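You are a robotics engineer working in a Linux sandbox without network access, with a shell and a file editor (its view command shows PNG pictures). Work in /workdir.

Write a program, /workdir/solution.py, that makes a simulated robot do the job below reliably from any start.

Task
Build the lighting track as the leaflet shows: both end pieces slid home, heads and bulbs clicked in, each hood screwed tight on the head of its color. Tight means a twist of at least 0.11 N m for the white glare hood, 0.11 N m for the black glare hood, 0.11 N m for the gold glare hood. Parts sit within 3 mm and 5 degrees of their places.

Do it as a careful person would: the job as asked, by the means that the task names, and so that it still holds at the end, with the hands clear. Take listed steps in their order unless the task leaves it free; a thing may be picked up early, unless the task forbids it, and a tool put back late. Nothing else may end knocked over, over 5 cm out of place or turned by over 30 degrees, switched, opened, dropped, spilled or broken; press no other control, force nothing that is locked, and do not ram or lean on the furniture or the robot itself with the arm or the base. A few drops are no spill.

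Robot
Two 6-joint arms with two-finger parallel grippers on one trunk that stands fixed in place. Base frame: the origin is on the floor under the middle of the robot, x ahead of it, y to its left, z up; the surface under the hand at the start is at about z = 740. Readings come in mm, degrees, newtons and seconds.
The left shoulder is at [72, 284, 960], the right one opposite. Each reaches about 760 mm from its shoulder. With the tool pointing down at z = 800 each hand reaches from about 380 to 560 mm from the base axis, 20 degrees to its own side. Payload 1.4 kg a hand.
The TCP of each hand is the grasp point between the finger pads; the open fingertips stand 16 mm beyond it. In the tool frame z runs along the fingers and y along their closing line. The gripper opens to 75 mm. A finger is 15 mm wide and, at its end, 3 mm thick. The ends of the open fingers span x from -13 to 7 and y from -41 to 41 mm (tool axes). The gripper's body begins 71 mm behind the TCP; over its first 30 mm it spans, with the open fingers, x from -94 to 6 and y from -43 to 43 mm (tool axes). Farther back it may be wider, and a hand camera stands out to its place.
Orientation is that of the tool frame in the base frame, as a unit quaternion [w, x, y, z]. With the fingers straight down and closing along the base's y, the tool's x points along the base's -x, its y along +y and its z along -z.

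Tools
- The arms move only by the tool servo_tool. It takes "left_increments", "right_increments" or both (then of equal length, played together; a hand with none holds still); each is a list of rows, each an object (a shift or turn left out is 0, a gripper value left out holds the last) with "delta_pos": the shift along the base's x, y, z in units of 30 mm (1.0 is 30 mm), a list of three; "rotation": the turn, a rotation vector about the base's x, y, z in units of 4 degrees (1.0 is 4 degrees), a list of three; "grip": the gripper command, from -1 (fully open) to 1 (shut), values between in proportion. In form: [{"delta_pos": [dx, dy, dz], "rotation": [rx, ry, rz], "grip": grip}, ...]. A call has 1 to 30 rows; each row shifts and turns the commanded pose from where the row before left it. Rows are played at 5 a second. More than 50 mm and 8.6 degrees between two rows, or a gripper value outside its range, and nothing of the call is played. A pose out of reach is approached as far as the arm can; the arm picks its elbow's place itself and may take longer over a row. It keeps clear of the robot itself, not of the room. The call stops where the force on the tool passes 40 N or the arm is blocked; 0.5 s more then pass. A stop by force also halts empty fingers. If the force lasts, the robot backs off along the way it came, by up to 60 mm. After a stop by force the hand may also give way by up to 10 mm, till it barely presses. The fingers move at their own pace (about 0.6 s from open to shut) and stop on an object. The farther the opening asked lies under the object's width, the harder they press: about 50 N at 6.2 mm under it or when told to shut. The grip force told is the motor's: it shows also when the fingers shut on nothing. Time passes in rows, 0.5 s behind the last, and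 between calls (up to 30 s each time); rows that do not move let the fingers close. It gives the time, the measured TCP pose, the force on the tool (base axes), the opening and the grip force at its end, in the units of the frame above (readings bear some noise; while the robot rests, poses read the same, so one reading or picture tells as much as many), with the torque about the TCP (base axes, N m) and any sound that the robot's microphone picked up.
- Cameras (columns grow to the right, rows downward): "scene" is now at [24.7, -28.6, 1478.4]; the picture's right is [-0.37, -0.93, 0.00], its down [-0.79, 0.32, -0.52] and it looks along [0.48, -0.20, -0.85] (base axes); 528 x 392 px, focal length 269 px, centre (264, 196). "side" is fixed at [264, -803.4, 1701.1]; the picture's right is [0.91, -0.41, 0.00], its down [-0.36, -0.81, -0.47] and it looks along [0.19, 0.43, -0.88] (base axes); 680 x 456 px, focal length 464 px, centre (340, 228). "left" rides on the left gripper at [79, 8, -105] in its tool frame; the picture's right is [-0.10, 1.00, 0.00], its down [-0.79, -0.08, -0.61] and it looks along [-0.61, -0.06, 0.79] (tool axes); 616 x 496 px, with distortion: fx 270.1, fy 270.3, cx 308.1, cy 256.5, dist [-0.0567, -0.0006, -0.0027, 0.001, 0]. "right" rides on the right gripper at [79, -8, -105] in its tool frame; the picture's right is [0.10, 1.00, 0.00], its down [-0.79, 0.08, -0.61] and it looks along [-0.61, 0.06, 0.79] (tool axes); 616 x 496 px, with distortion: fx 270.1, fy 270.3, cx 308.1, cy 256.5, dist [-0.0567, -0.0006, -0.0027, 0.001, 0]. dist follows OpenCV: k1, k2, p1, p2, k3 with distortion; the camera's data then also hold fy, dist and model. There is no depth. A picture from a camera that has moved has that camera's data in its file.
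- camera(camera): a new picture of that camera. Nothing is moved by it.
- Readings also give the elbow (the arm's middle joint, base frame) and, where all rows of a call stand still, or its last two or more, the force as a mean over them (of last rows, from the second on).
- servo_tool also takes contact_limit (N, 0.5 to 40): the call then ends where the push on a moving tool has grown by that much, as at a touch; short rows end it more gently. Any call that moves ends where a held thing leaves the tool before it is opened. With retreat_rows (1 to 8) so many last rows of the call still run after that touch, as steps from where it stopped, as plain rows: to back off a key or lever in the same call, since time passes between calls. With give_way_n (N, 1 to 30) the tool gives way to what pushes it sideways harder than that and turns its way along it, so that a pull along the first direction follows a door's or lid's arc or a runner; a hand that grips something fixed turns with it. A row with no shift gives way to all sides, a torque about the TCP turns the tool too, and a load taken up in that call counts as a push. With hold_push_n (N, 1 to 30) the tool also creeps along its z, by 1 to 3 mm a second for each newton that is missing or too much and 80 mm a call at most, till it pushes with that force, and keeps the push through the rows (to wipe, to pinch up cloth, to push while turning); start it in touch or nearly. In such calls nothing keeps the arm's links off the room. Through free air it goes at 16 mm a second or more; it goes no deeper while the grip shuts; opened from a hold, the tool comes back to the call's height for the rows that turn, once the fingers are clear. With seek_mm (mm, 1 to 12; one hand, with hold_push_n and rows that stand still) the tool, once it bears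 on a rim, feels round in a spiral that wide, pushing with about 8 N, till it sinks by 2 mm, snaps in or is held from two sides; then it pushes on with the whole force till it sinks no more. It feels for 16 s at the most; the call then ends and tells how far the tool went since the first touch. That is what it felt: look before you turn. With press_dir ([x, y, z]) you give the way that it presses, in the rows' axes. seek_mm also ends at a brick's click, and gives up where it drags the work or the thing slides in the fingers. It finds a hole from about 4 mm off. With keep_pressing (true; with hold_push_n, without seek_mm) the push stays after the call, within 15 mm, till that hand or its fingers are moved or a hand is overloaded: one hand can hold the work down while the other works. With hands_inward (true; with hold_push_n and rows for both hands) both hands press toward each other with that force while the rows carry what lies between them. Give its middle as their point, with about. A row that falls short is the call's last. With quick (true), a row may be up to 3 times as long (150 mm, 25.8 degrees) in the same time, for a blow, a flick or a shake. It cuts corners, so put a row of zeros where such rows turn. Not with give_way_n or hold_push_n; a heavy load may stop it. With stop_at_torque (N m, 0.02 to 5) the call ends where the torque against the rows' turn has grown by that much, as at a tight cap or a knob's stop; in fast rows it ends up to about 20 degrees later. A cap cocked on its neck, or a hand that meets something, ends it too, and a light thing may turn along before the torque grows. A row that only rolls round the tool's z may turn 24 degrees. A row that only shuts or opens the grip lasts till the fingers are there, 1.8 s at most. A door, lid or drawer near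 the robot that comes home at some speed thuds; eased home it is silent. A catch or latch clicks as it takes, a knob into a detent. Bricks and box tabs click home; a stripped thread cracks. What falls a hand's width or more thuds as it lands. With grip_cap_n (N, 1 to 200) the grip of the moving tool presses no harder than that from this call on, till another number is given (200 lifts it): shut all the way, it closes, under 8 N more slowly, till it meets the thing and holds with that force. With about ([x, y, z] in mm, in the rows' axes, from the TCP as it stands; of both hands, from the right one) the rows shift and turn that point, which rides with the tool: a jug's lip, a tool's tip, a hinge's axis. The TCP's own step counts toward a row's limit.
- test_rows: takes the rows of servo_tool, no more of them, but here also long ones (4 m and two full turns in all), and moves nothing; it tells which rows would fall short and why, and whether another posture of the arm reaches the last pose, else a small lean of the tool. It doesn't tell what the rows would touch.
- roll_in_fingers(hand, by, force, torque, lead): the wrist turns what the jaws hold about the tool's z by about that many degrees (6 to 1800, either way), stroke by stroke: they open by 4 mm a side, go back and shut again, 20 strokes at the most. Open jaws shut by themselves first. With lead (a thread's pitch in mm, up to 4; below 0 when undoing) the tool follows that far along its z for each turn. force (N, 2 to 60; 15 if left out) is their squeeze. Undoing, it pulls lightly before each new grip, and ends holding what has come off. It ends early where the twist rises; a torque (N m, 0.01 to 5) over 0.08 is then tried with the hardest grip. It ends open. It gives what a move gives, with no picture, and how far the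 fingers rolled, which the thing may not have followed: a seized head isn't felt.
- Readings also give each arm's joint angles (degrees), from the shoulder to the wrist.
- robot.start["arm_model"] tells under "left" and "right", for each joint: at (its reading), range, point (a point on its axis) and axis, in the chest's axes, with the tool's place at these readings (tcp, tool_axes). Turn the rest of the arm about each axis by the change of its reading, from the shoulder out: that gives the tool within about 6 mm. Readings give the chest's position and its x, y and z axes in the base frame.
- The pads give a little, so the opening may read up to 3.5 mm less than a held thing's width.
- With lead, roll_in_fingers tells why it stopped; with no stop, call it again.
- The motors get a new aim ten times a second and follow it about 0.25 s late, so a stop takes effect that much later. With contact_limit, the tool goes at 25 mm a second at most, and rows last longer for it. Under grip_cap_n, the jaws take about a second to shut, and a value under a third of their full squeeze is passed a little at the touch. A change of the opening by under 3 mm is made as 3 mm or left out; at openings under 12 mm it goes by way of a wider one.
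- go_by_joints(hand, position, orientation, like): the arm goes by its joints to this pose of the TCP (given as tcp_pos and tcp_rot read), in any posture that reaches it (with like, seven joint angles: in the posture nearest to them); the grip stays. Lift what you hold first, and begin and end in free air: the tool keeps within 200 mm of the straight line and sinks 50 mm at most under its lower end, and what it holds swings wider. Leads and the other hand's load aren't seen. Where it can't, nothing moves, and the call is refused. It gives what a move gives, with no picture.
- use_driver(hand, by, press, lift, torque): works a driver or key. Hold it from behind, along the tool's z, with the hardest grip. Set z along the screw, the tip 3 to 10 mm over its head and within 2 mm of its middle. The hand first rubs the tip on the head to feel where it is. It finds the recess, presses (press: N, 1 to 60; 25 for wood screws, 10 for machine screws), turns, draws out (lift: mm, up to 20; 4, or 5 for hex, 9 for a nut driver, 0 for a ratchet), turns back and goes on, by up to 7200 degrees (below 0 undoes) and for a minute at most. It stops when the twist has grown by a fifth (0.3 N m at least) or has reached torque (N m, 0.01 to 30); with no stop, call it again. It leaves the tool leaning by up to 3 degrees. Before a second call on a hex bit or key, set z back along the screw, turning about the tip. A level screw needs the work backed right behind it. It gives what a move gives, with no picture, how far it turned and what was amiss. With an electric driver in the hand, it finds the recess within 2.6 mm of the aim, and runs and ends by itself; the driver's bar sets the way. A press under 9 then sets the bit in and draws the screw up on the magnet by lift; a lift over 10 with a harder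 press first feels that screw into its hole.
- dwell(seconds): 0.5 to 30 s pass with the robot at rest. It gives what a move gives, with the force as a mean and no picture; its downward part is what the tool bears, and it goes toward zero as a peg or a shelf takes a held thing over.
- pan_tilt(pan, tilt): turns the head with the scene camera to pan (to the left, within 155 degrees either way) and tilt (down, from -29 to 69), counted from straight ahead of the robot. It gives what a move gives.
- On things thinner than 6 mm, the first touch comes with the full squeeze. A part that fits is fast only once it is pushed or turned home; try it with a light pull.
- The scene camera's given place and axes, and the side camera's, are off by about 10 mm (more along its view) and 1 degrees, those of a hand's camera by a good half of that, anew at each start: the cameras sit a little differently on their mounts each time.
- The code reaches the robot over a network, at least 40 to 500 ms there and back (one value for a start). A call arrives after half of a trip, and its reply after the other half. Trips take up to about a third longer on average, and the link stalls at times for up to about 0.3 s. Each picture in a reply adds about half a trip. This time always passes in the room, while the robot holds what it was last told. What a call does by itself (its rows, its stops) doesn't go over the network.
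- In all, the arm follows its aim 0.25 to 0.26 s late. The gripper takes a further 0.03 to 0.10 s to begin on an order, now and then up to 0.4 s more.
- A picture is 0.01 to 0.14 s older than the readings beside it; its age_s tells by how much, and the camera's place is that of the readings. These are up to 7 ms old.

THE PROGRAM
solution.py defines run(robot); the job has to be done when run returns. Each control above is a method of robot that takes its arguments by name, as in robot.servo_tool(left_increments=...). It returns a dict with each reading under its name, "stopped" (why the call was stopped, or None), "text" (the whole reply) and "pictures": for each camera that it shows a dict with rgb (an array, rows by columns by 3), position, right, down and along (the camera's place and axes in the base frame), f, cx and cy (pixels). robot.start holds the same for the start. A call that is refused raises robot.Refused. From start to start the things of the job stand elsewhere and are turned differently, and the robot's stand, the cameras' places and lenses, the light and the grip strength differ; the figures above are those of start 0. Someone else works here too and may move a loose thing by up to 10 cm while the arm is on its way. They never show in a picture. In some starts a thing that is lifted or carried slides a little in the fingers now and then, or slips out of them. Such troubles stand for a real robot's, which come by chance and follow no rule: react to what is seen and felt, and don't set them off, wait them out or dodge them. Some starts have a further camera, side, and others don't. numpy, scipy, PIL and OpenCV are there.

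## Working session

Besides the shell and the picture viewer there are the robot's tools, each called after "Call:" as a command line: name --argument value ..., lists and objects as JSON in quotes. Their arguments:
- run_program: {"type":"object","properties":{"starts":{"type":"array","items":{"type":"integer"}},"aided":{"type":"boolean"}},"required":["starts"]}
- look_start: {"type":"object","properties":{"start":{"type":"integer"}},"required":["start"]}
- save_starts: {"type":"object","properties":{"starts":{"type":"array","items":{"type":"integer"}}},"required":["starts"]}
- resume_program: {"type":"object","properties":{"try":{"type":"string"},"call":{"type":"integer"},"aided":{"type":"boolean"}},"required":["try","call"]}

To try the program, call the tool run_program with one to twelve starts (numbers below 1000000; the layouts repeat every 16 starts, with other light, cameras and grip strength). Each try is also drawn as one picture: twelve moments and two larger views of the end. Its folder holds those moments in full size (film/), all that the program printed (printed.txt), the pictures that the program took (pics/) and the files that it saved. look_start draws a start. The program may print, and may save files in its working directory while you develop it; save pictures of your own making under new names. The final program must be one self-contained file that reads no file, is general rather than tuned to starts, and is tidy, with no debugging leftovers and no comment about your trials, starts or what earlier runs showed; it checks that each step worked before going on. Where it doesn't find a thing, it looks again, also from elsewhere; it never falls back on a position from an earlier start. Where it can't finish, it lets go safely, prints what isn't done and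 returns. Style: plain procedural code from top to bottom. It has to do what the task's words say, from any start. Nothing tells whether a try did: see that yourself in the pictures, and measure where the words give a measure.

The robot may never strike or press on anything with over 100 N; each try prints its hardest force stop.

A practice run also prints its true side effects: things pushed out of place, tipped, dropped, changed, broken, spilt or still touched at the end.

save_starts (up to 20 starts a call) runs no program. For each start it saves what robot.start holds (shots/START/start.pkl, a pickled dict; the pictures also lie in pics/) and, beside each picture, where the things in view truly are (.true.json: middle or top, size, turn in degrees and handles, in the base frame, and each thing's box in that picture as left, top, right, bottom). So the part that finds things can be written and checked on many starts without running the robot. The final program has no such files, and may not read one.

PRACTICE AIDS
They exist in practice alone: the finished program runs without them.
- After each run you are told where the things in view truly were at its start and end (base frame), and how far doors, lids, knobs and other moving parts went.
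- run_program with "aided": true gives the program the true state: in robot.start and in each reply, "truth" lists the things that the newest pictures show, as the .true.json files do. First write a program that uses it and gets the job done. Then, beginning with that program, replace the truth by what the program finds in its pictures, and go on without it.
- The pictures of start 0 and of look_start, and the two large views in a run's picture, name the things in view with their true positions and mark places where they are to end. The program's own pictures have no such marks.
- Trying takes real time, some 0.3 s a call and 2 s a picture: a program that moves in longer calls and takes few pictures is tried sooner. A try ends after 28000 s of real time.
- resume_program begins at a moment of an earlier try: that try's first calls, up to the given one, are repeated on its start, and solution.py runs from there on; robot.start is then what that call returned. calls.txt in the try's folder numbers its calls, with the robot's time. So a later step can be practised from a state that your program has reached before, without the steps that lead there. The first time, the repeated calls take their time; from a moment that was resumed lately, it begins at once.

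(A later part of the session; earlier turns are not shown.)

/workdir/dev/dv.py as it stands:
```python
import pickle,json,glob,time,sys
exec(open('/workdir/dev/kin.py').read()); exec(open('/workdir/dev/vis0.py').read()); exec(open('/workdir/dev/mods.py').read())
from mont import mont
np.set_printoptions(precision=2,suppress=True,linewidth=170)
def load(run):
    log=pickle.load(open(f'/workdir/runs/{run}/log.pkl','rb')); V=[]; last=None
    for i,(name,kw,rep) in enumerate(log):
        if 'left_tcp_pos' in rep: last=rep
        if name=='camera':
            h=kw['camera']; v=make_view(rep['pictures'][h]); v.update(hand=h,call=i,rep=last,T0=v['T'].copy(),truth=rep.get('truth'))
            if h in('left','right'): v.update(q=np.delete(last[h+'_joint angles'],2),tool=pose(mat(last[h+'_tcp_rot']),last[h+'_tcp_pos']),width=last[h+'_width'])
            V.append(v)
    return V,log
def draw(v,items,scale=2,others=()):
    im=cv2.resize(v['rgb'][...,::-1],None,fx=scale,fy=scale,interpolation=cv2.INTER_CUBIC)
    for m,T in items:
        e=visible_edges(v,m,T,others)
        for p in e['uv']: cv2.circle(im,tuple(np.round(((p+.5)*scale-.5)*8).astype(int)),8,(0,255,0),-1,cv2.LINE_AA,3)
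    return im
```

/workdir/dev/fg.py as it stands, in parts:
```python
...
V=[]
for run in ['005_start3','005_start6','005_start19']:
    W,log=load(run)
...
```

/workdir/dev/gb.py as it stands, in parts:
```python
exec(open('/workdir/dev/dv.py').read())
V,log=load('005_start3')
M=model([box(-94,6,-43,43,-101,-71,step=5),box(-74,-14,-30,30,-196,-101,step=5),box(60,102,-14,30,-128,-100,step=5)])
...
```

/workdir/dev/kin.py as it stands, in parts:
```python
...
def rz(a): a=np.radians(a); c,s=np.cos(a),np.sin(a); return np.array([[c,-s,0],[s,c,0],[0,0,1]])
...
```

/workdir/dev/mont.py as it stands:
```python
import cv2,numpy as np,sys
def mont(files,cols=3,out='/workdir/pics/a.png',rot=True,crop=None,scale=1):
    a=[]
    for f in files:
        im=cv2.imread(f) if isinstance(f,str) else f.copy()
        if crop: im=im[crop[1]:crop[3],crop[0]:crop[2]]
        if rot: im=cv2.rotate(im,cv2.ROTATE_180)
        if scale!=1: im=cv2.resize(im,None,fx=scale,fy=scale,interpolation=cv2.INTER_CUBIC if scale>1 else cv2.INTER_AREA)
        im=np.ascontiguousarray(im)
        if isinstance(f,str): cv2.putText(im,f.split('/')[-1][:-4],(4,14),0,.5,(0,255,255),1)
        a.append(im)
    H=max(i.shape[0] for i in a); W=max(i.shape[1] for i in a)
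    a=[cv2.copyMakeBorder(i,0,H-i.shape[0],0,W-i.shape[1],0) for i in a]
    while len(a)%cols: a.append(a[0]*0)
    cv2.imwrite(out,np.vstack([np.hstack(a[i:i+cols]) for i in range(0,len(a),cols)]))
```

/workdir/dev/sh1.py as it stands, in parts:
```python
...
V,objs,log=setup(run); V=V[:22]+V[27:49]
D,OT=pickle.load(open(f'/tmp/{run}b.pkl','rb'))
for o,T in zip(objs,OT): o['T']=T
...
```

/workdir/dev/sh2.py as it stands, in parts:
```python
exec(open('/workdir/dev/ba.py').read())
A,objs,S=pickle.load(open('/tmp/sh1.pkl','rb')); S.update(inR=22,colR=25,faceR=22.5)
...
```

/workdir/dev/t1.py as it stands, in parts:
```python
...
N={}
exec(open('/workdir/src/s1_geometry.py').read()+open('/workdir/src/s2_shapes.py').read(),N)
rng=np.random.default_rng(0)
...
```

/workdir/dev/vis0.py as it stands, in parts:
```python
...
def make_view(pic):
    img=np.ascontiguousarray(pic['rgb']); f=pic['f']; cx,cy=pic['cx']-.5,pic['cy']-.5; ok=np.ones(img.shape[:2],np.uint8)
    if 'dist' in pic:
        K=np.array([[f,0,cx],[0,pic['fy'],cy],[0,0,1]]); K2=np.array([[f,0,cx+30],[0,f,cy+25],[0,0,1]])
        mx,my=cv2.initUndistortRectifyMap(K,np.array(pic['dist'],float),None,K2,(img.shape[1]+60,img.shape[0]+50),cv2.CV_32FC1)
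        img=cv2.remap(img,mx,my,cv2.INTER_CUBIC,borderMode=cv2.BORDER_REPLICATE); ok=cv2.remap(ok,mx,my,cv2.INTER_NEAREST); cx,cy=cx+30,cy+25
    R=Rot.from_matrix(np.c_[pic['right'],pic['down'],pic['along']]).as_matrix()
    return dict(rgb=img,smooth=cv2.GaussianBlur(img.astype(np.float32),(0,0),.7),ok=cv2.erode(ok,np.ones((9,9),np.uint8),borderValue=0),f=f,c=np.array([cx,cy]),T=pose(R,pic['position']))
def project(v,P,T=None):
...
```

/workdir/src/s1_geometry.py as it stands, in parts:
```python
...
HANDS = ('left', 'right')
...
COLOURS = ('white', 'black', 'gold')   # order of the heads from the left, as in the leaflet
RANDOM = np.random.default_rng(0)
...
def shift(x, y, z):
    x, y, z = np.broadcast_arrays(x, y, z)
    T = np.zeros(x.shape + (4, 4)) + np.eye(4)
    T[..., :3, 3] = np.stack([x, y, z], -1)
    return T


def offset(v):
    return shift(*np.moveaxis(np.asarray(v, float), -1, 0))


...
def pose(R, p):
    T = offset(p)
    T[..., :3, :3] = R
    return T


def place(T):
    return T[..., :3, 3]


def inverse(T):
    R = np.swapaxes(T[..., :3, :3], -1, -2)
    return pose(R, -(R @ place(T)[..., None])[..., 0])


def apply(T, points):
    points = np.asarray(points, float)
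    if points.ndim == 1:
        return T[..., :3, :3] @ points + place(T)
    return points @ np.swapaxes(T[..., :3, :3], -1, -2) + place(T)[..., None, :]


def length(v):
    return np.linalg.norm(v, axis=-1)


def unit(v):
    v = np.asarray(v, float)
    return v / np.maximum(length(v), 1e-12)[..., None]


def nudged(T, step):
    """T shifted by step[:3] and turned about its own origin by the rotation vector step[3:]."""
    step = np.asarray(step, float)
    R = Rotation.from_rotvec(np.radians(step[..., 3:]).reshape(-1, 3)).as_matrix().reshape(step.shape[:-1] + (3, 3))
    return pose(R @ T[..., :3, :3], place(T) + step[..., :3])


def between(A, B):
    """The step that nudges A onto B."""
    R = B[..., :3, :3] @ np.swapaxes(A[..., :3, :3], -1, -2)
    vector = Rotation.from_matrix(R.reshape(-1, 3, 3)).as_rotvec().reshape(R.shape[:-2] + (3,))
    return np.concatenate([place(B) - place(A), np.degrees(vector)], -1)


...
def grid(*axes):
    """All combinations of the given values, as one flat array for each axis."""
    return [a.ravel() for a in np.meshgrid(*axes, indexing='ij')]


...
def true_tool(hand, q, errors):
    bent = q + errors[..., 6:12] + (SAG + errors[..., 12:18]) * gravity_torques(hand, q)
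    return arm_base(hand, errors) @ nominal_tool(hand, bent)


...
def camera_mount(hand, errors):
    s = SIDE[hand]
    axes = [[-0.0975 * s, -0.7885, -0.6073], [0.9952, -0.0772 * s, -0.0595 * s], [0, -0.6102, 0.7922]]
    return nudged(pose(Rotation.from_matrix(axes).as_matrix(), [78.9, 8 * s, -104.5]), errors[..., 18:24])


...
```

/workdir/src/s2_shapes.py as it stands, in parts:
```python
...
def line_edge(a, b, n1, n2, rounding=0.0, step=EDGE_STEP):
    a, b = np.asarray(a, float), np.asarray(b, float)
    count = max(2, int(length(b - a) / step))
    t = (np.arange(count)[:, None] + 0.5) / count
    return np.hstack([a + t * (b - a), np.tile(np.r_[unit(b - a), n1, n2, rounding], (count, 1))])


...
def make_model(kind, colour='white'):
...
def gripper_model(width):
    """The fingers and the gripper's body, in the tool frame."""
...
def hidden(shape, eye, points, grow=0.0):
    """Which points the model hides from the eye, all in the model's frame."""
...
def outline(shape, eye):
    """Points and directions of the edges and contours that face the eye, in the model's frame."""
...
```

```bash
cd /workdir/dev; cat > t2.py <<'EOF'
import pickle,sys
exec(open('/workdir/src/s1_geometry.py').read()+open('/workdir/src/s2_shapes.py').read())
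O={}; exec(open('/workdir/dev/ba.py').read(),O)
from mont import mont
np.set_printoptions(precision=2,suppress=True,linewidth=170)
pan=[]
COL={'table':(80,80,255),'wood':(100,190,230),'white':(255,255,255),'black':(255,120,0),'gold':(0,255,255),'finger':(0,200,0)}
for run in ['005_start3','005_start6','005_start19']:
    V,objs,log=O['setup'](run); V=V[:22]+V[27:49]; D,OT=pickle.load(open(f'/tmp/{run}b.pkl','rb'))
    for h in HANDS:
        S={k:[] for k in COL}
        for v,d in zip(V,D):
            if v['hand']!=h: continue
            v['T']=d['T']; lab=np.zeros(v['ok'].shape,np.uint8); names=list(COL)
            cv2.fillConvexPoly(lab,np.round(O['project'](v,np.array([[250,-400,740],[700,-400,740],[700,400,740],[250,400,740]]))[0]).astype(np.int32),1) if (O['project'](v,np.array([[250,-400,740],[700,-400,740],[700,400,740],[250,400,740]]))[1]>20).all() else None
            items=[]
            for o,T in zip(objs,OT):
                m=make_model(o['kind'],o['name'].split()[0] if o['name'].split()[0] in COLOURS else 'white')
                for s in m['solids']: items.append((length(apply(T,s['hull']).mean(0)-place(v['T']))+(500+100*(s['tone']=='wood') if o['kind']=='track' else 400*('block' in o['kind'])),apply(T,s['hull']),s['tone']))
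            for _,P,t in sorted(items,key=lambda i:-i[0]):
                uv,z=O['project'](v,P)
                if z.min()>20: cv2.fillConvexPoly(lab,cv2.convexHull(np.round(uv).astype(np.int32)),names.index(t)+1)
            g=np.zeros_like(lab); tool=v['T']@inverse(v['T0'])@v['tool']
            for s in gripper_model(75)['solids']:
                uv,z=O['project'](v,apply(tool,s['hull'])); cv2.fillConvexPoly(g,cv2.convexHull(np.round(uv).astype(np.int32)),1)
            lab[cv2.dilate(g,np.ones((31,31)))>0]=0
            I=cv2.GaussianBlur(v['rgb'].astype(np.float32),(0,0),1.0)+3; F=np.dstack([np.log(I[...,0]/I[...,1]),np.log(I[...,1]/I[...,2]),np.log(I.mean(2))])
            for k,n in enumerate(names): S[n].append(F[cv2.erode((lab==k+1).astype(np.uint8)*v['ok'],np.ones((5,5)))>0])
        im1=np.zeros((300,300,3),np.uint8); im2=im1.copy()
        for n in names[:5]:
            P=np.vstack(S[n]); print(run,h,n,len(P),np.percentile(P,[5,50,95],axis=0).T.ravel())
            P=P[RANDOM.integers(len(P),size=2500)]
            for p in P:
                cv2.circle(im1,(int(60+p[0]*250),int(260-p[1]*150)),0,COL[n]); cv2.circle(im2,(int(60+p[0]*250),int(300-(p[2]-2.3)*90)),0,COL[n])
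        pan+=[im1,im2]
mont(pan,4,rot=False,scale=1.5)
EOF
python t2.py
```

```text
005_start3 left table 1292696 [0.27 0.32 0.37 0.02 0.04 0.06 3.94 4.32 4.48]
005_start3 left wood 456387 [0.12 0.14 0.26 0.23 0.29 0.44 3.79 4.81 5.03]
005_start3 left white 500429 [-0.04 -0.01  0.11 -0.03  0.01  0.15  4.06  5.06  5.3 ]
005_start3 left black 77067 [-0.06  0.    0.19 -0.07 -0.01  0.09  1.76  3.1   3.93]
005_start3 left gold 14088 [0.24 0.47 0.76 0.7  1.42 2.09 3.09 3.69 4.61]
005_start3 right table 902688 [0.3  0.34 0.38 0.02 0.04 0.05 3.97 4.35 4.5 ]
005_start3 right wood 592611 [0.14 0.16 0.29 0.23 0.29 0.45 3.79 4.85 5.04]
005_start3 right white 459313 [-0.02  0.    0.13 -0.04  0.01  0.16  3.94  5.05  5.33]
005_start3 right black 58660 [-0.03  0.07  0.41 -0.07 -0.01  0.08  1.79  3.05  3.9 ]
005_start3 right gold 19870 [0.24 0.37 0.61 0.67 1.27 2.09 3.29 3.82 4.65]
005_start6 left table 1067530 [0.29 0.33 0.37 0.05 0.06 0.08 4.04 4.31 4.47]
005_start6 left wood 466645 [0.13 0.14 0.27 0.26 0.32 0.49 3.73 4.76 5.04]
005_start6 left white 368597 [-0.04 -0.01  0.12 -0.01  0.04  0.2   3.92  5.01  5.28]
005_start6 left black 55484 [-0.05 -0.01  0.18 -0.02  0.01  0.07  1.89  3.06  3.79]
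005_start6 left gold 11060 [0.2  0.47 0.62 0.6  1.29 1.62 3.11 3.78 4.94]
005_start6 right table 908836 [0.3  0.33 0.37 0.02 0.04 0.05 3.92 4.26 4.39]
005_start6 right wood 488542 [0.12 0.15 0.27 0.23 0.28 0.46 3.72 4.76 4.95]
005_start6 right white 399539 [-0.04 -0.01  0.12 -0.04  0.    0.16  3.79  4.95  5.19]
005_start6 right black 53645 [-0.04  0.05  0.4  -0.09 -0.02  0.05  1.81  2.81  3.8 ]
005_start6 right gold 8894 [0.19 0.58 0.74 0.71 1.36 1.68 2.77 3.46 4.81]
005_start19 left table 1241671 [0.31 0.35 0.4  0.05 0.07 0.1  3.88 4.27 4.49]
005_start19 left wood 451528 [0.15 0.17 0.3  0.26 0.34 0.5  3.72 4.77 4.99]
005_start19 left white 483526 [-0.01  0.02  0.14 -0.    0.05  0.19  4.    5.    5.27]
005_start19 left black 79689 [-0.04  0.04  0.24 -0.05  0.02  0.14  1.68  2.97  3.8 ]
005_start19 left gold 18334 [0.26 0.47 0.78 0.8  1.45 2.03 3.04 3.68 4.6 ]
005_start19 right table 996692 [0.31 0.35 0.39 0.05 0.07 0.09 3.95 4.32 4.47]
005_start19 right wood 584429 [0.15 0.17 0.3  0.26 0.32 0.5  3.76 4.82 5.02]
005_start19 right white 468722 [-0.01  0.02  0.14 -0.01  0.04  0.2   3.87  5.03  5.3 ]
005_start19 right black 67333 [-0.02  0.07  0.44 -0.04  0.02  0.14  1.79  3.05  3.89]
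005_start19 right gold 19566 [0.25 0.39 0.63 0.71 1.32 2.11 3.29 3.83 4.65]
```

View /workdir/pics/a.png

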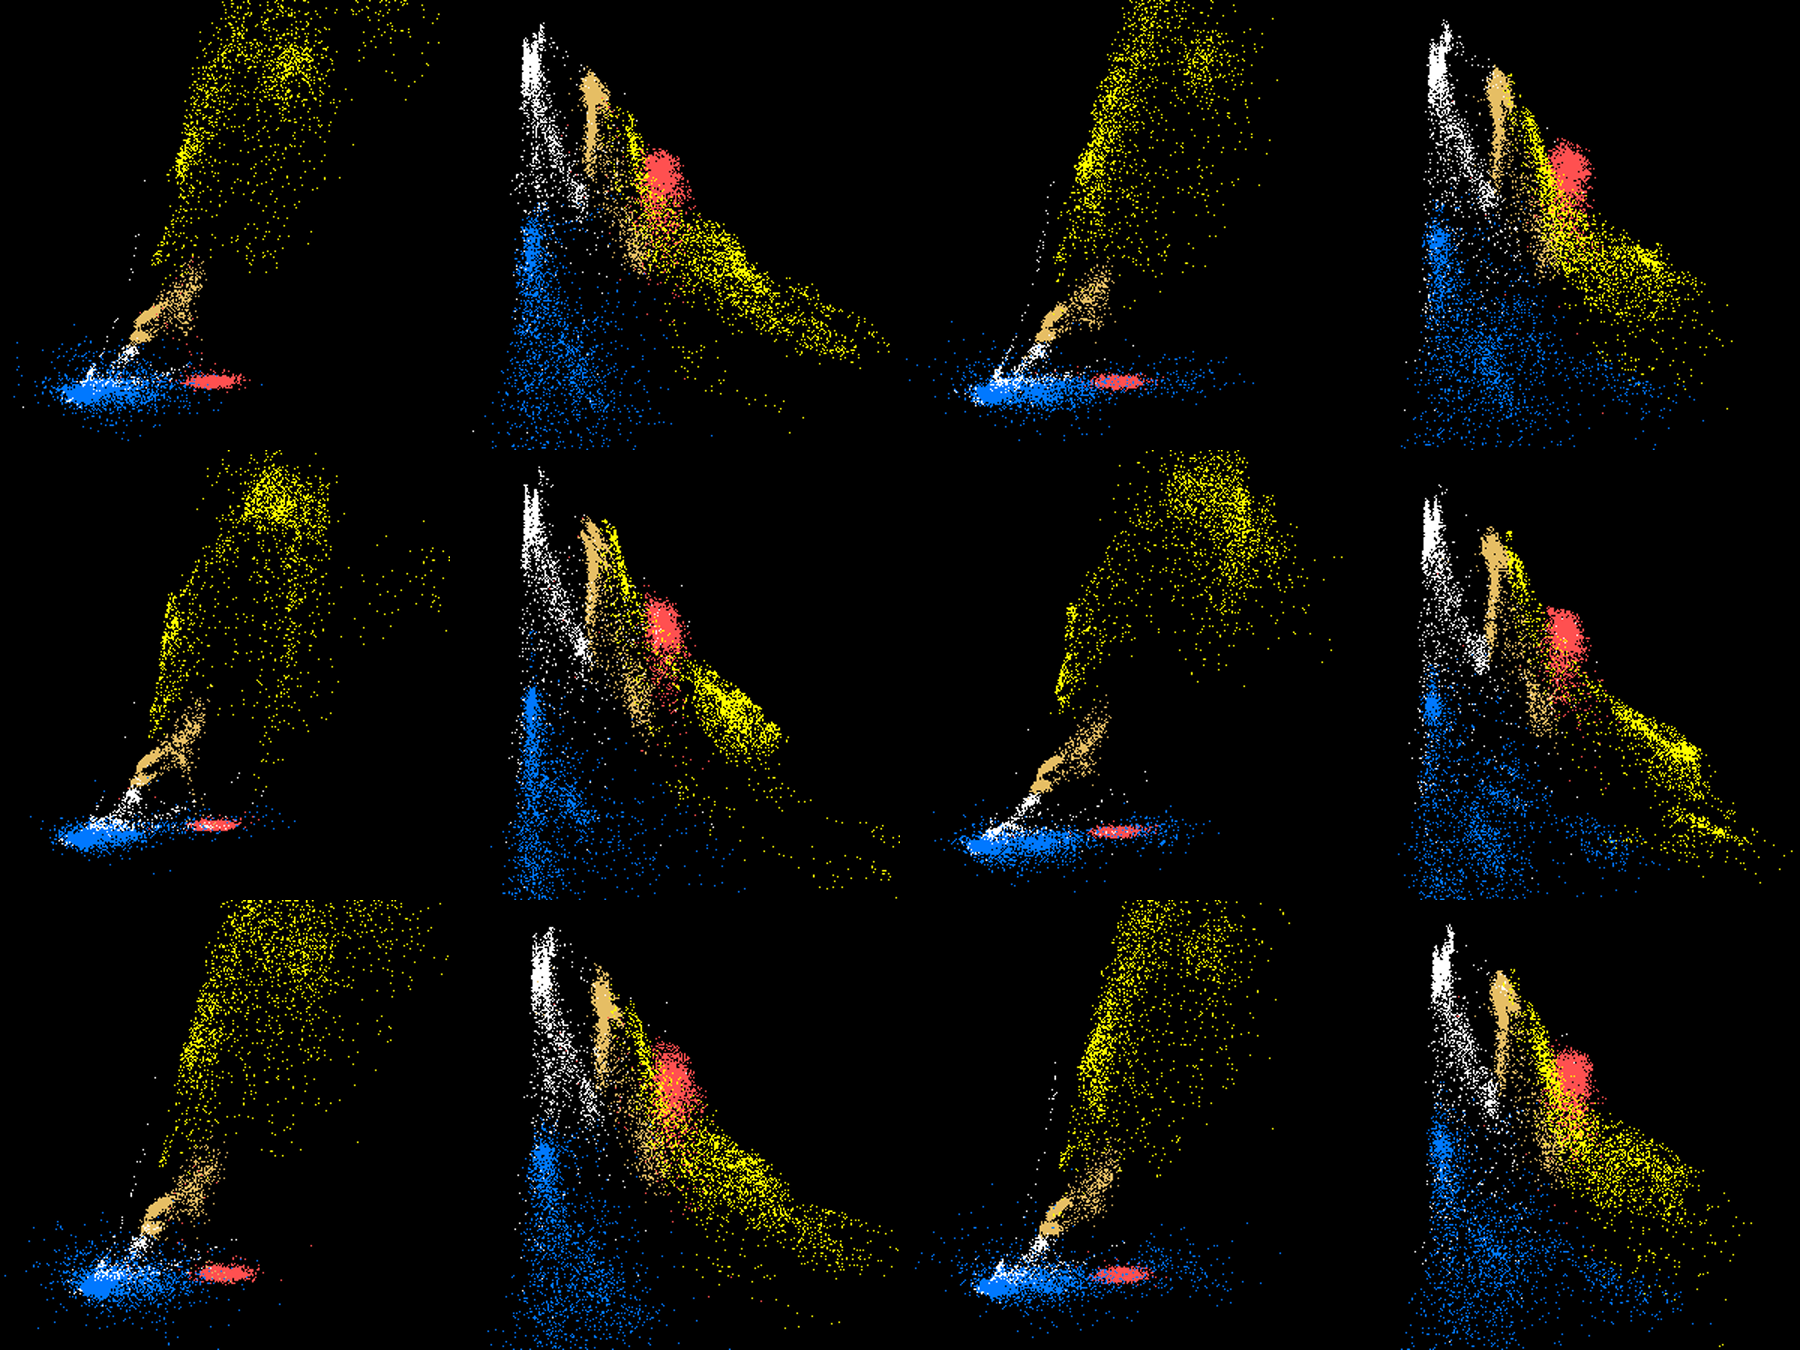

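```bash
cd /workdir/src; cat > s3_vision.py <<'EOF'


# ---------------------------------------------------------------- pictures
# A thing is a dict with its name, kind, colour, model and pose T (None while it is not found).

THINGS = {}
TABLE_COLOUR = {}   # for each camera
TONES = ('white', 'black', 'gold', 'wood', 'table')


def known_things(*left_out):
    return [t for t in THINGS.values() if t['T'] is not None and not any(t is o for o in left_out)]


def project(view, points):
    """Pixels and depths of points."""
    X = (np.asarray(points, float) - place(view['T'])) @ view['T'][:3, :3]
    return view['centre'] + view['f'] * X[..., :2] / np.maximum(X[..., 2:], 1), X[..., 2]


def ray(view, pixels):
    xy = (np.asarray(pixels, float) - view['centre']) / view['f']
    return unit(np.concatenate([xy, np.ones(xy.shape[:-1] + (1,))], -1) @ view['T'][:3, :3].T)


def on_level(view, pixels, z):
    r = ray(view, pixels)
    return place(view['T']) + r * ((z - view['T'][2, 3]) / np.minimum(r[..., 2], -0.01))[..., None]


def sample(image, pixels):
    h, w = image.shape[:2]
    u = np.clip(np.round(pixels), 0, [w - 1, h - 1]).astype(int)
    return image[u[..., 1], u[..., 0]]


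def in_sight(view, points):
    pixels, depth = project(view, points)
    return (depth > 20) & sample(view['clear'], pixels)


def ramp(x, low, high):
    return np.clip(2 * (x - low) / (high - low) - 1, -1, 1)


def sort_tones(view):
    """How well each pixel suits each tone, from -100 to 100; colours count against the table's."""
    image = cv2.GaussianBlur(view['rgb'].astype(np.float32), (0, 0), 0.9) + 3
    colour = np.log(np.dstack([image[..., 0] / image[..., 1], image[..., 1] / image[..., 2], image.mean(2)]))
    if view['camera'] not in TABLE_COLOUR:
        spots = np.stack(grid(np.arange(220, 680, 8), np.arange(-600, 600, 8), TABLE), -1)
        seen = sample(colour, project(view, spots[in_sight(view, spots)])[0])
        TABLE_COLOUR[view['camera']] = np.median(seen[seen[:, 0] >= np.percentile(seen[:, 0], 35)], 0).astype(np.float32)
    red, yellow, light = np.moveaxis(colour - TABLE_COLOUR[view['camera']], -1, 0)
    plain = ramp(yellow, 0.2, 0.13)
    grey = np.minimum(ramp(red, -0.08, -0.16), plain)
    tones = [np.minimum(grey, ramp(light, -0.8, -0.3)),
             np.maximum(np.minimum(grey, ramp(light, 0, -0.4)), np.minimum(ramp(light, -0.9, -1.4), ramp(yellow, 0.5, 0.3))),
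             ramp(yellow, 0.42, 0.62),
             np.minimum(ramp(yellow, 0.12, 0.19), ramp(yellow, 0.65, 0.5)),
             np.minimum(np.minimum(-grey, plain), ramp(light, -1.4, -0.9))]
    view['tones'] = {name: (100 * t).astype(np.int8) for name, t in zip(TONES, tones)}


def make_view(picture, camera):
    """A picture without lens distortion, with the camera's pose as the robot gives it."""
    rgb, f = np.ascontiguousarray(picture['rgb']), picture['f']
    centre = np.array([picture['cx'], picture['cy']]) - 0.5
    inside = np.ones(rgb.shape[:2], np.uint8)
    if picture.get('dist') is not None:
        lens = np.array([[f, 0, centre[0]], [0, picture['fy'], centre[1]], [0, 0, 1]])
        centre = centre + [30, 25]
        straight = np.array([[f, 0, centre[0]], [0, f, centre[1]], [0, 0, 1]])
        maps = cv2.initUndistortRectifyMap(lens, np.array(picture['dist'], float), None, straight,
                                           (rgb.shape[1] + 60, rgb.shape[0] + 50), cv2.CV_32FC1)
        rgb = cv2.remap(rgb, *maps, cv2.INTER_CUBIC, borderMode=cv2.BORDER_REPLICATE)
        inside = cv2.remap(inside, *maps, cv2.INTER_NEAREST)
    inside = cv2.erode(inside, np.ones((7, 7), np.uint8), borderValue=0) > 0
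    axes = Rotation.from_matrix(np.c_[picture['right'], picture['down'], picture['along']]).as_matrix()
    return dict(camera=camera, rgb=rgb, f=f, centre=centre, inside=inside, clear=inside, T=pose(axes, picture['position']))


def polygon(view, corners):
    """The picture of a convex body, cut off close to the camera; None if it lies behind."""
    depth = project(view, corners)[1] - 12
    if depth.max() <= 0:
        return None
    if depth.min() <= 0:
        i, j = grid(np.nonzero(depth > 0)[0], np.nonzero(depth <= 0)[0])
        cuts = corners[i] + (corners[j] - corners[i]) * (depth[i] / (depth[i] - depth[j]))[:, None]
        corners = np.vstack([corners[depth > 0], cuts])
    return project(view, corners)[0]


def paint(canvas, view, shape, T, inks, origin=0.0, scale=1.0):
    """Paints a model's solids from back to front, each tone with its ink."""
    eye = apply(inverse(T), place(view['T']))
    solids = sorted(shape['solids'], key=lambda s: -(s['hull'][:, 2].mean() * -np.sign(eye[2]) if len(shape['marks'])
                                                     else length(s['hull'].mean(0) - eye)))
    patches = [(s['hull'], s['tone']) for s in solids]
    patches += [(m['edges'][:, :3], m['tone']) for m in shape['marks'] if m['facing'] * (eye[2] - m['edges'][0, 2]) > 0]
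    for corners, tone in patches:
        pixels = polygon(view, apply(T, corners))
        if pixels is not None:
            points = np.round(((pixels - origin + 0.5) * scale - 0.5) * 16).astype(np.int32)
            cv2.fillConvexPoly(canvas, cv2.convexHull(points), inks[tone], cv2.LINE_8, 4)


def mask_gripper(view):
    covered = np.zeros(view['inside'].shape, np.uint8)
    paint(covered, view, gripper_model(view['width']), view['tool'], {'black': 1})
    view['clear'] = view['inside'] & (cv2.dilate(covered, np.ones((7, 7), np.uint8)) == 0)


def evidence(view, others):
    """For each tone, how far each pixel speaks for a thing of that tone that is not one of the others."""
    explained = np.zeros(view['clear'].shape, bool)
    for tone in TONES[:4]:
        inks = {t: int(t in (tone, 'any') or (t, tone) in (('white', 'black'), ('wood', 'gold'))) for t in (*TONES, 'any')}
        covered = np.zeros(explained.shape, np.uint8)
        for other in others:
            if any(inks[s['tone']] for s in other['model']['solids']):
                paint(covered, view, other['model'], other['T'], inks)
        explained |= (cv2.dilate(covered, np.ones((5, 5), np.uint8)) > 0) & (view['tones'][tone] > -30)
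    return {tone: np.where(explained, np.float32(-0.15), view['tones'][tone] * np.float32(0.01)) * view['clear']
            for tone in TONES[:4]}


def match(view, maps, shape, poses, reach, level=False, detail=45):
    """Slides the model's picture at each pose by up to reach pixels; gives the poses found, best first, and scores.

    With level, the poses move along the table; otherwise they swing about the camera.
    """
    tones = sorted({s['tone'] for s in [*shape['solids'], *shape['marks']]} - {'any'})
    inks = {t: tuple(float(t == name) for name in tones) for t in (*tones, 'any')}
    size = np.array(view['clear'].shape[::-1])
    pixels = project(view, apply(poses, shape['hull']))[0].reshape(-1, 2)
    low, high = np.clip(pixels.min(0) - 1, -reach, size), np.clip(pixels.max(0) + 1, 0, size + reach)
    step = max(1, int(round((high - low).max() / detail)))
    slide, low = int(np.ceil(reach / step)), np.floor(low).astype(int)
    cells = np.maximum(np.ceil((high - low) / step).astype(int), 2)
    move = np.float32([[1, 0, slide * step - low[0]], [0, 1, slide * step - low[1]]])
    field = np.dstack([cv2.resize(cv2.warpAffine(maps[t], move, tuple((cells + 2 * slide) * step), flags=cv2.INTER_NEAREST),
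                                  tuple(cells + 2 * slide), interpolation=cv2.INTER_AREA) for t in tones])
    found, scores = [], []
    for T in poses:
        canvas = np.zeros((2 * cells[1], 2 * cells[0], len(tones)), np.float32)
        paint(canvas, view, shape, T, inks, low, 2 / step)
        table = cv2.matchTemplate(field, cv2.resize(canvas, tuple(cells), interpolation=cv2.INTER_AREA), cv2.TM_CCORR)
        _, score, _, where = cv2.minMaxLoc(table)
        middle = (low + high) / 2
        target = middle + (np.array(where) - slide) * step
        if level:
            found.append(offset(on_level(view, target, T[2, 3]) - on_level(view, middle, T[2, 3])) @ T)
        else:
            eye = offset(place(view['T']))
            swing = np.degrees(np.cross(ray(view, middle), ray(view, target)))
            found.append(nudged(eye, np.r_[0, 0, 0, swing]) @ inverse(eye) @ T)
        scores.append(score * step ** 2)
    order = np.argsort(scores)[::-1]
    return np.array(found)[order], np.array(scores)[order]


def edge_points(view, points, directions):
    """Pixels and picture normals of edge points; those seen end-on are left out."""
    pixels, depth = project(view, points)
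    along = project(view, points + 0.5 * directions)[0] - pixels
    keep = length(along) * depth / view['f'] > 0.12
    return dict(X=points[keep], pixels=pixels[keep], depth=depth[keep], normal=unit(along[keep])[:, ::-1] * [1, -1])


def visible_edges(view, shape, T, others):
    eye = apply(inverse(T), place(view['T']))
    points, directions = outline(shape, eye)
    X = apply(T, points)
    keep = np.nonzero(in_sight(view, X))[0]
    if len(keep):
        keep = keep[~hidden(shape, eye, points[keep])]
    for other in others:
        back = inverse(other['T'])
        sight = place(other['T']) - place(view['T'])
        aside = length(np.cross(sight, unit(place(T) - place(view['T']))))
        if len(keep) and aside < other['model']['radius'] + shape['radius']:
            keep = keep[~hidden(other['model'], apply(back, place(view['T'])), apply(back, X[keep]), 0.3)]
    return edge_points(view, X[keep], directions[keep] @ T[:3, :3].T)


def search_edges(view, edges, reach):
    """For each edge point, the way in pixels to the likeliest edge across it, and that edge's weight."""
    if 'smooth' not in view:
        view['smooth'] = cv2.GaussianBlur(view['rgb'].astype(np.float32), (0, 0), 0.7)
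    steps = np.arange(-np.ceil(reach) - 2, np.ceil(reach) + 2.1, 0.5)
    normal = edges['normal']
    profile = 0
    for aside in (-1.3, 0, 1.3):
        line = (edges['pixels'] + aside * normal[:, ::-1] * [-1, 1])[:, None] + steps[:, None] * normal[:, None]
        profile = profile + cv2.remap(view['smooth'], line.astype(np.float32), None, cv2.INTER_LINEAR,
                                      borderMode=cv2.BORDER_REPLICATE) / 3
    slope = length(profile[:, 2:] - profile[:, :-2])
    steps, middle = steps[2:-2], slope[:, 1:-1]
    strength = middle * np.clip(np.sqrt(90 / (profile[:, 2:-2].mean(2) + 10)), 0.8, 1.6)
    peak = (middle >= slope[:, :-2]) & (middle > slope[:, 2:]) & (strength > 3.5)
    score = peak * np.minimum(strength, 25) ** 0.7 * np.exp(-0.5 * (steps / (0.6 * reach)) ** 2)
    i, j = np.arange(len(score)), score.argmax(1)
    a, b, c = slope[i, j], slope[i, j + 1], slope[i, j + 2]
    weight = (score[i, j] > 0) * np.clip(strength[i, j] / 14, 0, 1) ** 2
    return np.where(weight > 0, steps[j] + 0.25 * (a - c) / np.minimum(a - 2 * b + c, -1e-6), 0), weight


def edge_equations(view, edges, reach, origin):
    """Normal equations for a nudge about origin that lays the edges on the picture's, and how many lie on it now."""
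    if not len(edges['X']):
        return np.zeros((6, 6)), np.zeros(6), np.zeros(2)
    miss, weight = search_edges(view, edges, reach)
    hits = np.array([(np.sqrt(weight) * (abs(miss) < 0.9)).sum(), len(miss)])
    weight = weight / (1 + (miss / (0.25 * reach + 0.1)) ** 2) ** 2 * np.minimum(1, view['f'] / edges['depth'])
    xy, normal = (edges['pixels'] - view['centre']) / view['f'], edges['normal']
    pull = (np.c_[normal, -(normal * xy).sum(1)] * (view['f'] / edges['depth'])[:, None]) @ view['T'][:3, :3].T
    J = np.c_[pull, np.radians(np.cross(edges['X'] - origin, pull))]
    return J.T @ (J * weight[:, None]), J.T @ (weight * miss), hits


def fit_edges(views, shape, T, prior, stiffness, others, reaches=(6, 4, 3, 2, 2)):
    """Lays the model's edges on the pictures, held towards the prior pose with the given 6x6 stiffness."""
    for reach in reaches:
        terms = [edge_equations(v, visible_edges(v, shape, T, others), reach, place(T)) for v in views]
        H, b, hits = (sum(t) for t in zip(*terms))
        T = nudged(T, np.linalg.solve(H + stiffness, b - stiffness @ between(prior, T)))
    return dict(T=T, info=H, support=hits[0] / max(hits[1], 1), count=hits[1])


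def spring(*spreads):
    """Stiffness for given spreads: three in mm, then three in degrees."""
    return np.diag(1 / np.square(spreads, dtype=float))


def agreement(view, maps, shape, T):
    """The summed evidence under the model's picture, and the number of pixels that tell."""
    inks = {t: i + 1 for i, t in enumerate(TONES[:4])}
    canvas = np.zeros(view['clear'].shape, np.uint8)
    paint(canvas, view, shape, T, {**inks, 'any': 0})
    values = np.concatenate([maps[t][canvas == inks[t]] for t in inks])
    return np.array([values.sum(), (abs(values) > 0.2).sum(), len(values)])
EOF
cat > s4_calibration.py <<'EOF'


# ---------------------------------------------------------------- calibration

ERROR_SPREAD = np.r_[20, 20, 10, 1.5, 1.5, 2, [3.0] * 6, 0.4 * SAG + 1e-3, [5.0] * 3, [0.35] * 3]
ARM = {h: dict(errors=np.zeros(24), covariance=np.diag(ERROR_SPREAD ** 2), sightings=[], fingers=None) for h in HANDS}
FINGER_EDGES = ([(6.5, 2.93, 13), (6.45, 7.45, -12), (6.6, 10.09, -19), (6.75, 23.6, -52)],
                [(-6.5, 0.1, 13), (-19.3, 0.1, -2), (-47.6, 2.06, -33)])


def true_camera(hand, q, errors):
    return true_tool(hand, q, errors) @ camera_mount(hand, errors)


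def pose_view(view):
    """Gives a hand's view the pose that the arm's calibration tells."""
    hand = view['camera']
    view['tool'] = true_tool(hand, view['q'], ARM[hand]['errors'])
    view['T'] = view['tool'] @ camera_mount(hand, ARM[hand]['errors'])
    mask_gripper(view)


def fit_fingers(view):
    """Finds where the camera sits on the hand from the outline of the open fingers."""
    hand = view['camera']
    lines = [(line_edge(a, b, UP, UP, step=2), s, s * (1 - 2 * k)) for k, edge in enumerate(FINGER_EDGES)
             for a, b in zip(edge, edge[1:]) for s in (1, -1)]
    points = np.vstack([(e[:, :3] + [0, view['width'] / 2, 0]) * [1, s, 1] for e, s, _ in lines])
    directions = np.vstack([e[:, 3:6] * [1, s, 1] * outward for e, s, outward in lines])
    nominal = camera_mount(hand, np.zeros(24))
    local = {**view, 'T': nominal}
    red = cv2.GaussianBlur(np.log(view['rgb'][..., 0] + np.float32(10)), (0, 0), 1.4)
    rise = np.dstack([cv2.Sobel(red, -1, 1, 0), cv2.Sobel(red, -1, 0, 1)]) / 8
    edges = edge_points(local, points[::2], directions[::2])
    moves = np.stack(grid(*[np.arange(-14, 14.1, 1.0)] * 3), -1)
    contrast = (sample(rise, project(local, edges['X'] - moves[:, None])[0]) * edges['normal']).sum(-1)
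    local['T'] = offset(moves[np.clip(contrast, 0, 0.08).mean(1).argmax()]) @ nominal
    stiffness = spring(*ERROR_SPREAD[18:])
    for reach in (4, 3, 2, 2, 1.5):
        H, b, hits = edge_equations(local, edge_points(local, points, directions), reach, place(local['T']))
        local['T'] = nudged(local['T'], np.linalg.solve(H + stiffness, -b - stiffness @ between(nominal, local['T'])))
    best = ARM[hand]['fingers']
    if hits[0] / hits[1] > (best['support'] if best else 0.5):
        ARM[hand]['fingers'] = dict(support=hits[0] / hits[1], step=between(nominal, local['T']),
                                    weight=whitener(H, [0.25] * 3 + [0.05] * 3))


def whitener(info, floor):
    """Weights for a pose measured with the given information, and never better than the floor."""
    covariance = np.linalg.inv(info + 1e-6 * np.eye(6)) + np.diag(np.square(floor))
    return np.linalg.inv(np.linalg.cholesky(covariance))


def solve_arm(hand):
    arm, track = ARM[hand], THINGS['track']['T']

    def misfit(errors):
        terms = [errors / ERROR_SPREAD]
        if arm['fingers']:
            terms.append(arm['fingers']['weight'] @ (errors[18:] - arm['fingers']['step']))
        if arm['sightings']:
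            q, camera, seen, weight = (np.array(column) for column in zip(*arm['sightings']))
            expected = camera @ inverse(true_camera(hand, q, errors)) @ track
            terms.append((weight @ between(seen, expected)[..., None]).ravel())
        return np.concatenate(terms)

    result = least_squares(misfit, arm['errors'], x_scale=ERROR_SPREAD, loss='soft_l1', f_scale=3)
    arm['errors'], arm['covariance'] = result.x, np.linalg.inv(result.jac.T @ result.jac)


def camera_spread(hand, q):
    """Covariance of the camera's pose at the joint angles q, as the calibration stands."""
    arm = ARM[hand]
    moved = true_camera(hand, q[..., None, :], arm['errors'] + np.diag(ERROR_SPREAD) * 0.01)
    J = between(true_camera(hand, q, arm['errors'])[..., None, :, :], moved) / (0.01 * ERROR_SPREAD[:, None])
    return np.swapaxes(J, -1, -2) @ arm['covariance'] @ J + np.diag([0.5] * 3 + [0.02] * 3)


def sight_track(view):
    """Finds the track in a hand's view and adds that to the arm's calibration."""
    hand, track = view['camera'], THINGS['track']
    spread = camera_spread(hand, view['q'])
    cameras = nudged(view['T'], RANDOM.multivariate_normal(np.zeros(6), 1.5 * spread, 60))
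    poses = view['T'] @ inverse(cameras) @ track['T']
    middles = project(view, place(poses))[0]
    reach = min(3 * middles.std(0).max() + 4, 70)
    maps = evidence(view, [])
    for shrink in (0.5, 0.25, 0.12):
        best = match(view, maps, track['model'], poses, reach, detail=110)[0][:4]
        cameras = nudged(view['T'], RANDOM.multivariate_normal(np.zeros(6), shrink ** 2 * spread, (12, 4)))
        poses, reach = np.concatenate([best, (view['T'] @ inverse(cameras) @ best).reshape(-1, 4, 4)]), reach * 0.5 + 2
    fits = [fit_edges([view], track['model'], T, T, spring(15, 15, 15, 3, 3, 3), [], (8, 6, 4, 3, 2, 2)) for T in best]
    fit = max(fits, key=lambda f: f['support'])
    if fit['support'] > 0.5 and fit['count'] > 120:
        ARM[hand]['sightings'].append((view['q'], view['T'], fit['T'], whitener(0.3 * fit['info'], [0.7] * 3 + [0.1] * 3)))
        solve_arm(hand)
        pose_view(view)
        return True
    return False


def find_track(view):
    """Finds the track on its board in the head camera's picture."""
    track = THINGS['track']
    x, y = np.meshgrid(np.arange(150, 900, 5.0), np.arange(-900, 900, 5.0))
    pixels = project(view, np.dstack([x, y, 0 * x + TABLE + 20]))[0].astype(np.float32)
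    maps = evidence(view, [])
    above = np.dstack([cv2.remap(m, pixels, None, cv2.INTER_LINEAR)
                       for m in (maps['wood'], np.maximum(maps['white'], maps['black']), view['tones']['table'] * np.float32(0.01))])
    candidates = []
    for yaw in range(-45, 46, 3):
        u, v = np.meshgrid(np.arange(-300, 301, 5.0), np.arange(-300, 301, 5.0))
        local = abs(apply(rz(-yaw), np.dstack([u, v, 0 * u])))
        rail, board, margin = ((local[..., 0] < a) & (local[..., 1] < b) for a, b in ((18, TRACK_HALF), (37.5, 280), (52, 295)))
        kernel = np.dstack([board & ~rail, 2 * rail, margin & ~board]).astype(np.float32)
        score = sum(cv2.filter2D(above[..., k], -1, kernel[..., k], borderType=cv2.BORDER_CONSTANT) for k in range(3))
        i = np.unravel_index(score.argmax(), score.shape)
        candidates.append((score[i] / kernel.sum(), x[i], y[i], yaw))
    score, x, y, yaw = max(candidates)
    if score < 0.25:
        return False
    T = shift(x, y, TABLE) @ rz(yaw)
    track['T'] = fit_edges([view], track['model'], T, T, spring(8, 8, 0.01, 0.01, 0.01, 2), [], (2, 2, 1.5))['T']
    return True
EOF
cd ../dev; cat > lib.py <<'EOF'
import pickle,sys,time,glob,json
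sys.path.insert(0,'/workdir/dev')
for _f in sorted(glob.glob('/workdir/src/s[0-9]*.py')): exec(compile(open(_f).read(),_f,'exec'))
from mont import mont
np.set_printoptions(precision=2,suppress=True,linewidth=170)
def reset():
    THINGS.clear(); TABLE_COLOUR.clear()
    for h in HANDS: ARM[h].update(errors=np.zeros(24),covariance=np.diag(ERROR_SPREAD**2),sightings=[],fingers=None)
def old_views(run):
    log=pickle.load(open(f'/workdir/runs/{run}/log.pkl','rb')); V=[]; last=None
    for name,kw,rep in log:
        if 'left_tcp_pos' in rep: last=rep
        if name=='camera':
            h=kw['camera']; v=make_view(rep['pictures'][h],h); v['truth']=rep.get('truth'); v['rep']=last
            if h in HANDS: v.update(q=np.delete(last[h+'_joint angles'],2),width=last[h+'_width'])
            V.append(v)
    return V,log
def draw(v,things,scale=1.5,gain=1.4,others=None):
    im=cv2.resize(np.clip(v['rgb'][...,::-1]*gain,0,255).astype(np.uint8),None,fx=scale,fy=scale,interpolation=cv2.INTER_CUBIC)
    for t in things:
        e=visible_edges(v,t['model'],t['T'],[o for o in things if o is not t])
        for p in e['pixels']: cv2.circle(im,tuple(np.round(((p+.5)*scale-.5)*8).astype(int)),5,(0,255,0),-1,cv2.LINE_AA,3)
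    return im
EOF
cat > t3.py <<'EOF'
exec(open('/workdir/dev/lib.py').read())
for run in sys.argv[1:]:
    reset(); V,log=old_views(run); THINGS['track']=dict(name='track',kind='track',model=make_model('track'),T=None)
    t=time.time(); sort_tones(V[0]); print(find_track(V[0]),place(THINGS['track']['T']),between(np.eye(4),THINGS['track']['T'])[5],time.time()-t)
    ims=[draw(V[0],[THINGS['track']])]
    for h in HANDS:
        W=[v for v in V if v['camera']==h][:22]
        for i,v in enumerate(W):
            t=time.time()
            if i<3: fit_fingers(v); solve_arm(h)
            pose_view(v); sort_tones(v); T0=v['T'].copy(); sp=np.sqrt(np.diag(camera_spread(h,v['q']))); ok=sight_track(v)
            d=between(THINGS['track']['T'],ARM[h]['sightings'][-1][2]) if ok else 0
            print(h,i,ok,d,sp,round(time.time()-t,1))
            if i<2 or not ok: ims.append(draw(v,[THINGS['track']]))
        print(ARM[h]['errors'].reshape(4,6))
    pickle.dump((ARM,THINGS['track']['T'],TABLE_COLOUR),open(f'/tmp/cal_{run}.pkl','wb'))
    mont(ims[:6],2,rot=False)
EOF
python t3.py 005_start3
```

```text
True [406.5   90.23 740.  ] -0.4589065024419557 0.38493895530700684
left 0 True [-1.71 -0.69 -6.19  2.78  2.87  4.11] [23.68 29.5  23.63  4.05  4.95  4.68] 1.0
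left 1 True [-4.6  -2.94 -1.01  0.27  1.16 -0.07] [6.14 4.24 4.1  0.84 1.16 0.21] 0.8
left 2 True [ 0.63 -1.47  0.62 -0.35 -0.13 -0.17] [2.15 1.66 1.84 0.37 0.51 0.18] 0.8
left 3 True [ 1.64  1.33 -1.12  0.09 -0.3   0.23] [1.75 1.25 1.16 0.26 0.36 0.16] 0.7
left 4 True [ 0.21 -0.61 -0.45 -0.02 -0.15 -0.01] [1.41 1.04 1.16 0.24 0.31 0.16] 0.6
left 5 True [-0.25 -2.05  1.01 -0.59 -0.08  0.15] [3.37 1.16 1.52 0.33 0.37 0.15] 0.6
left 6 True [-0.98 -3.17  1.86 -0.23 -0.6  -0.12] [1.32 2.07 1.61 0.29 0.4  0.16] 0.6
left 7 True [-2.54  1.13 -0.01  0.18  0.79 -0.08] [1.49 1.13 1.23 0.19 0.3  0.18] 0.8
left 8 True [ 0.67  1.19  0.02  0.21 -0.02  0.05] [1.09 0.92 1.12 0.19 0.26 0.15] 0.5
left 9 True [-0.41 -0.59 -1.08 -0.3  -0.1  -0.2 ] [1.3  1.28 1.02 0.21 0.27 0.16] 0.7
left 10 True [-0.02  1.12 -0.83 -0.21 -0.04  0.11] [1.09 0.97 0.92 0.18 0.22 0.15] 0.6
left 11 True [-0.92 -0.08 -0.69  0.09  0.09 -0.2 ] [0.98 0.86 0.86 0.16 0.21 0.15] 0.6
left 12 True [0.18 0.23 0.49 0.   0.39 0.2 ] [1.11 1.07 0.86 0.22 0.24 0.15] 0.5
left 13 True [-0.97  0.57  0.03  0.11  0.24 -0.11] [0.99 0.99 1.   0.18 0.21 0.15] 0.6
left 14 True [0.43 1.4  0.03 0.18 0.39 0.22] [0.93 0.87 0.88 0.16 0.2  0.15] 0.6
left 15 True [-1.16 -1.42 -0.97 -0.1   0.19 -0.18] [0.87 0.83 0.82 0.16 0.19 0.15] 0.5
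left 16 True [ 1.26  0.38 -0.11 -0.11 -0.15  0.01] [0.89 0.82 0.82 0.16 0.19 0.15] 0.7
left 17 True [ 0.94  0.52  0.48 -0.   -0.36  0.21] [0.95 0.9  1.03 0.17 0.2  0.15] 0.6
left 18 True [ 0.2   0.65 -0.69 -0.01  0.08  0.08] [0.86 0.82 0.8  0.16 0.18 0.15] 0.6
left 19 True [-0.54 -0.47  0.06 -0.07 -0.06 -0.09] [0.91 0.89 0.9  0.18 0.2  0.15] 0.7
left 20 True [-1.03 -0.34  0.85 -0.18  0.29  0.11] [1.09 1.09 0.85 0.2  0.22 0.15] 0.8
left 21 True [ 1.07  1.08 -0.03  0.02 -0.31 -0.04] [0.94 0.83 0.8  0.17 0.19 0.15] 0.6
[[-16.46  24.29   0.55   0.01  -0.75  -0.19]
 [  0.42   0.02  -0.16  -3.67  -0.84  -3.31]
 [ -0.    -0.01  -0.02  -0.05   0.17  -0.29]
 [  1.95  -0.85   3.78   0.46   0.03   0.25]]
right 0 True [ -3.77 -16.85  -3.46  -0.54  -1.45   3.49] [28.37 27.06 27.78  3.68  5.28  4.62] 1.1
right 1 True [-1.16  2.28  1.56  0.5  -0.01 -0.04] [9.34 5.19 7.79 1.85 1.44 0.4 ] 0.8
right 2 True [ 0.48 -0.24 -0.06  0.17  0.63  0.01] [1.72 2.07 1.76 0.3  0.37 0.21] 0.8
right 3 True [ 0.97 -0.12  0.67  0.36  0.12 -0.09] [1.45 1.24 1.3  0.36 0.39 0.18] 0.7
right 4 True [-0.57 -0.8  -1.7  -0.15 -0.05 -0.06] [1.23 1.29 1.31 0.3  0.38 0.17] 0.7
right 5 True [-0.04 -1.9  -0.87 -0.16 -0.17 -0.11] [1.6  1.03 1.83 0.24 0.34 0.19] 0.6
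right 6 True [-0.94 -1.44 -0.27 -0.15  0.43 -0.04] [1.31 0.96 1.05 0.21 0.35 0.18] 0.5
right 7 True [ 0.35  2.68  0.98  0.05 -0.18  0.04] [0.98 1.04 1.15 0.23 0.26 0.16] 0.6
right 8 True [-0.09 -0.04 -0.77 -0.06  0.16 -0.02] [1.12 0.85 1.02 0.19 0.26 0.16] 0.6
right 9 True [-1.16  0.28 -1.86 -0.51  0.06  0.08] [1.05 0.99 0.88 0.2  0.23 0.15] 0.6
right 10 True [-0.28  2.83 -0.28  1.17 -0.74  0.62] [1.06 1.   0.9  0.2  0.24 0.16] 0.6
right 11 True [ 0.67 -0.21 -2.51  0.13 -0.21 -0.11] [1.2  1.03 0.92 0.19 0.23 0.16] 0.6
right 12 True [ 0.49  2.56 -3.38  0.97 -0.66  0.45] [1.17 0.88 0.92 0.19 0.24 0.15] 0.6
right 13 True [ 1.33 -0.67  1.6   0.06  0.14 -0.13] [1.   0.9  0.97 0.17 0.23 0.16] 0.6
right 14 True [-0.61  0.28 -0.49 -0.15  0.2   0.13] [0.98 0.87 0.85 0.16 0.2  0.15] 0.6
right 15 True [-1.52  1.99 -0.13  0.02  0.26  0.12] [1.04 0.9  0.84 0.16 0.19 0.15] 0.5
right 16 True [ 0.61 -1.63 -1.57  0.07  0.24 -0.05] [1.08 0.93 0.87 0.17 0.19 0.15] 0.5
right 17 True [-0.11  1.73  0.87  0.1   0.05  0.11] [0.97 0.85 0.81 0.16 0.19 0.15] 0.6
right 18 True [ 0.84 -0.57  0.76 -0.01 -0.1  -0.03] [0.92 0.92 0.85 0.17 0.2  0.15] 0.5
right 19 True [ 0.76 -0.3   0.01 -0.07  0.21 -0.18] [0.89 0.83 0.81 0.15 0.19 0.15] 0.5
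right 20 True [-0.74  0.76  1.48  0.04  0.2   0.03] [0.82 0.8  0.81 0.15 0.18 0.15] 0.5
right 21 True [-0.59  1.11  0.1  -0.13  0.19  0.06] [0.87 0.82 0.83 0.16 0.19 0.15] 0.6
[[-1.73 19.45 -1.55 -0.46 -0.97 -0.09]
 [-0.2  -0.28  0.17  0.78 -0.66  3.7 ]
 [ 0.   -0.    0.    0.02 -0.15  0.53]
 [-7.16  1.72 -1.84 -0.08  0.35 -0.09]]
```

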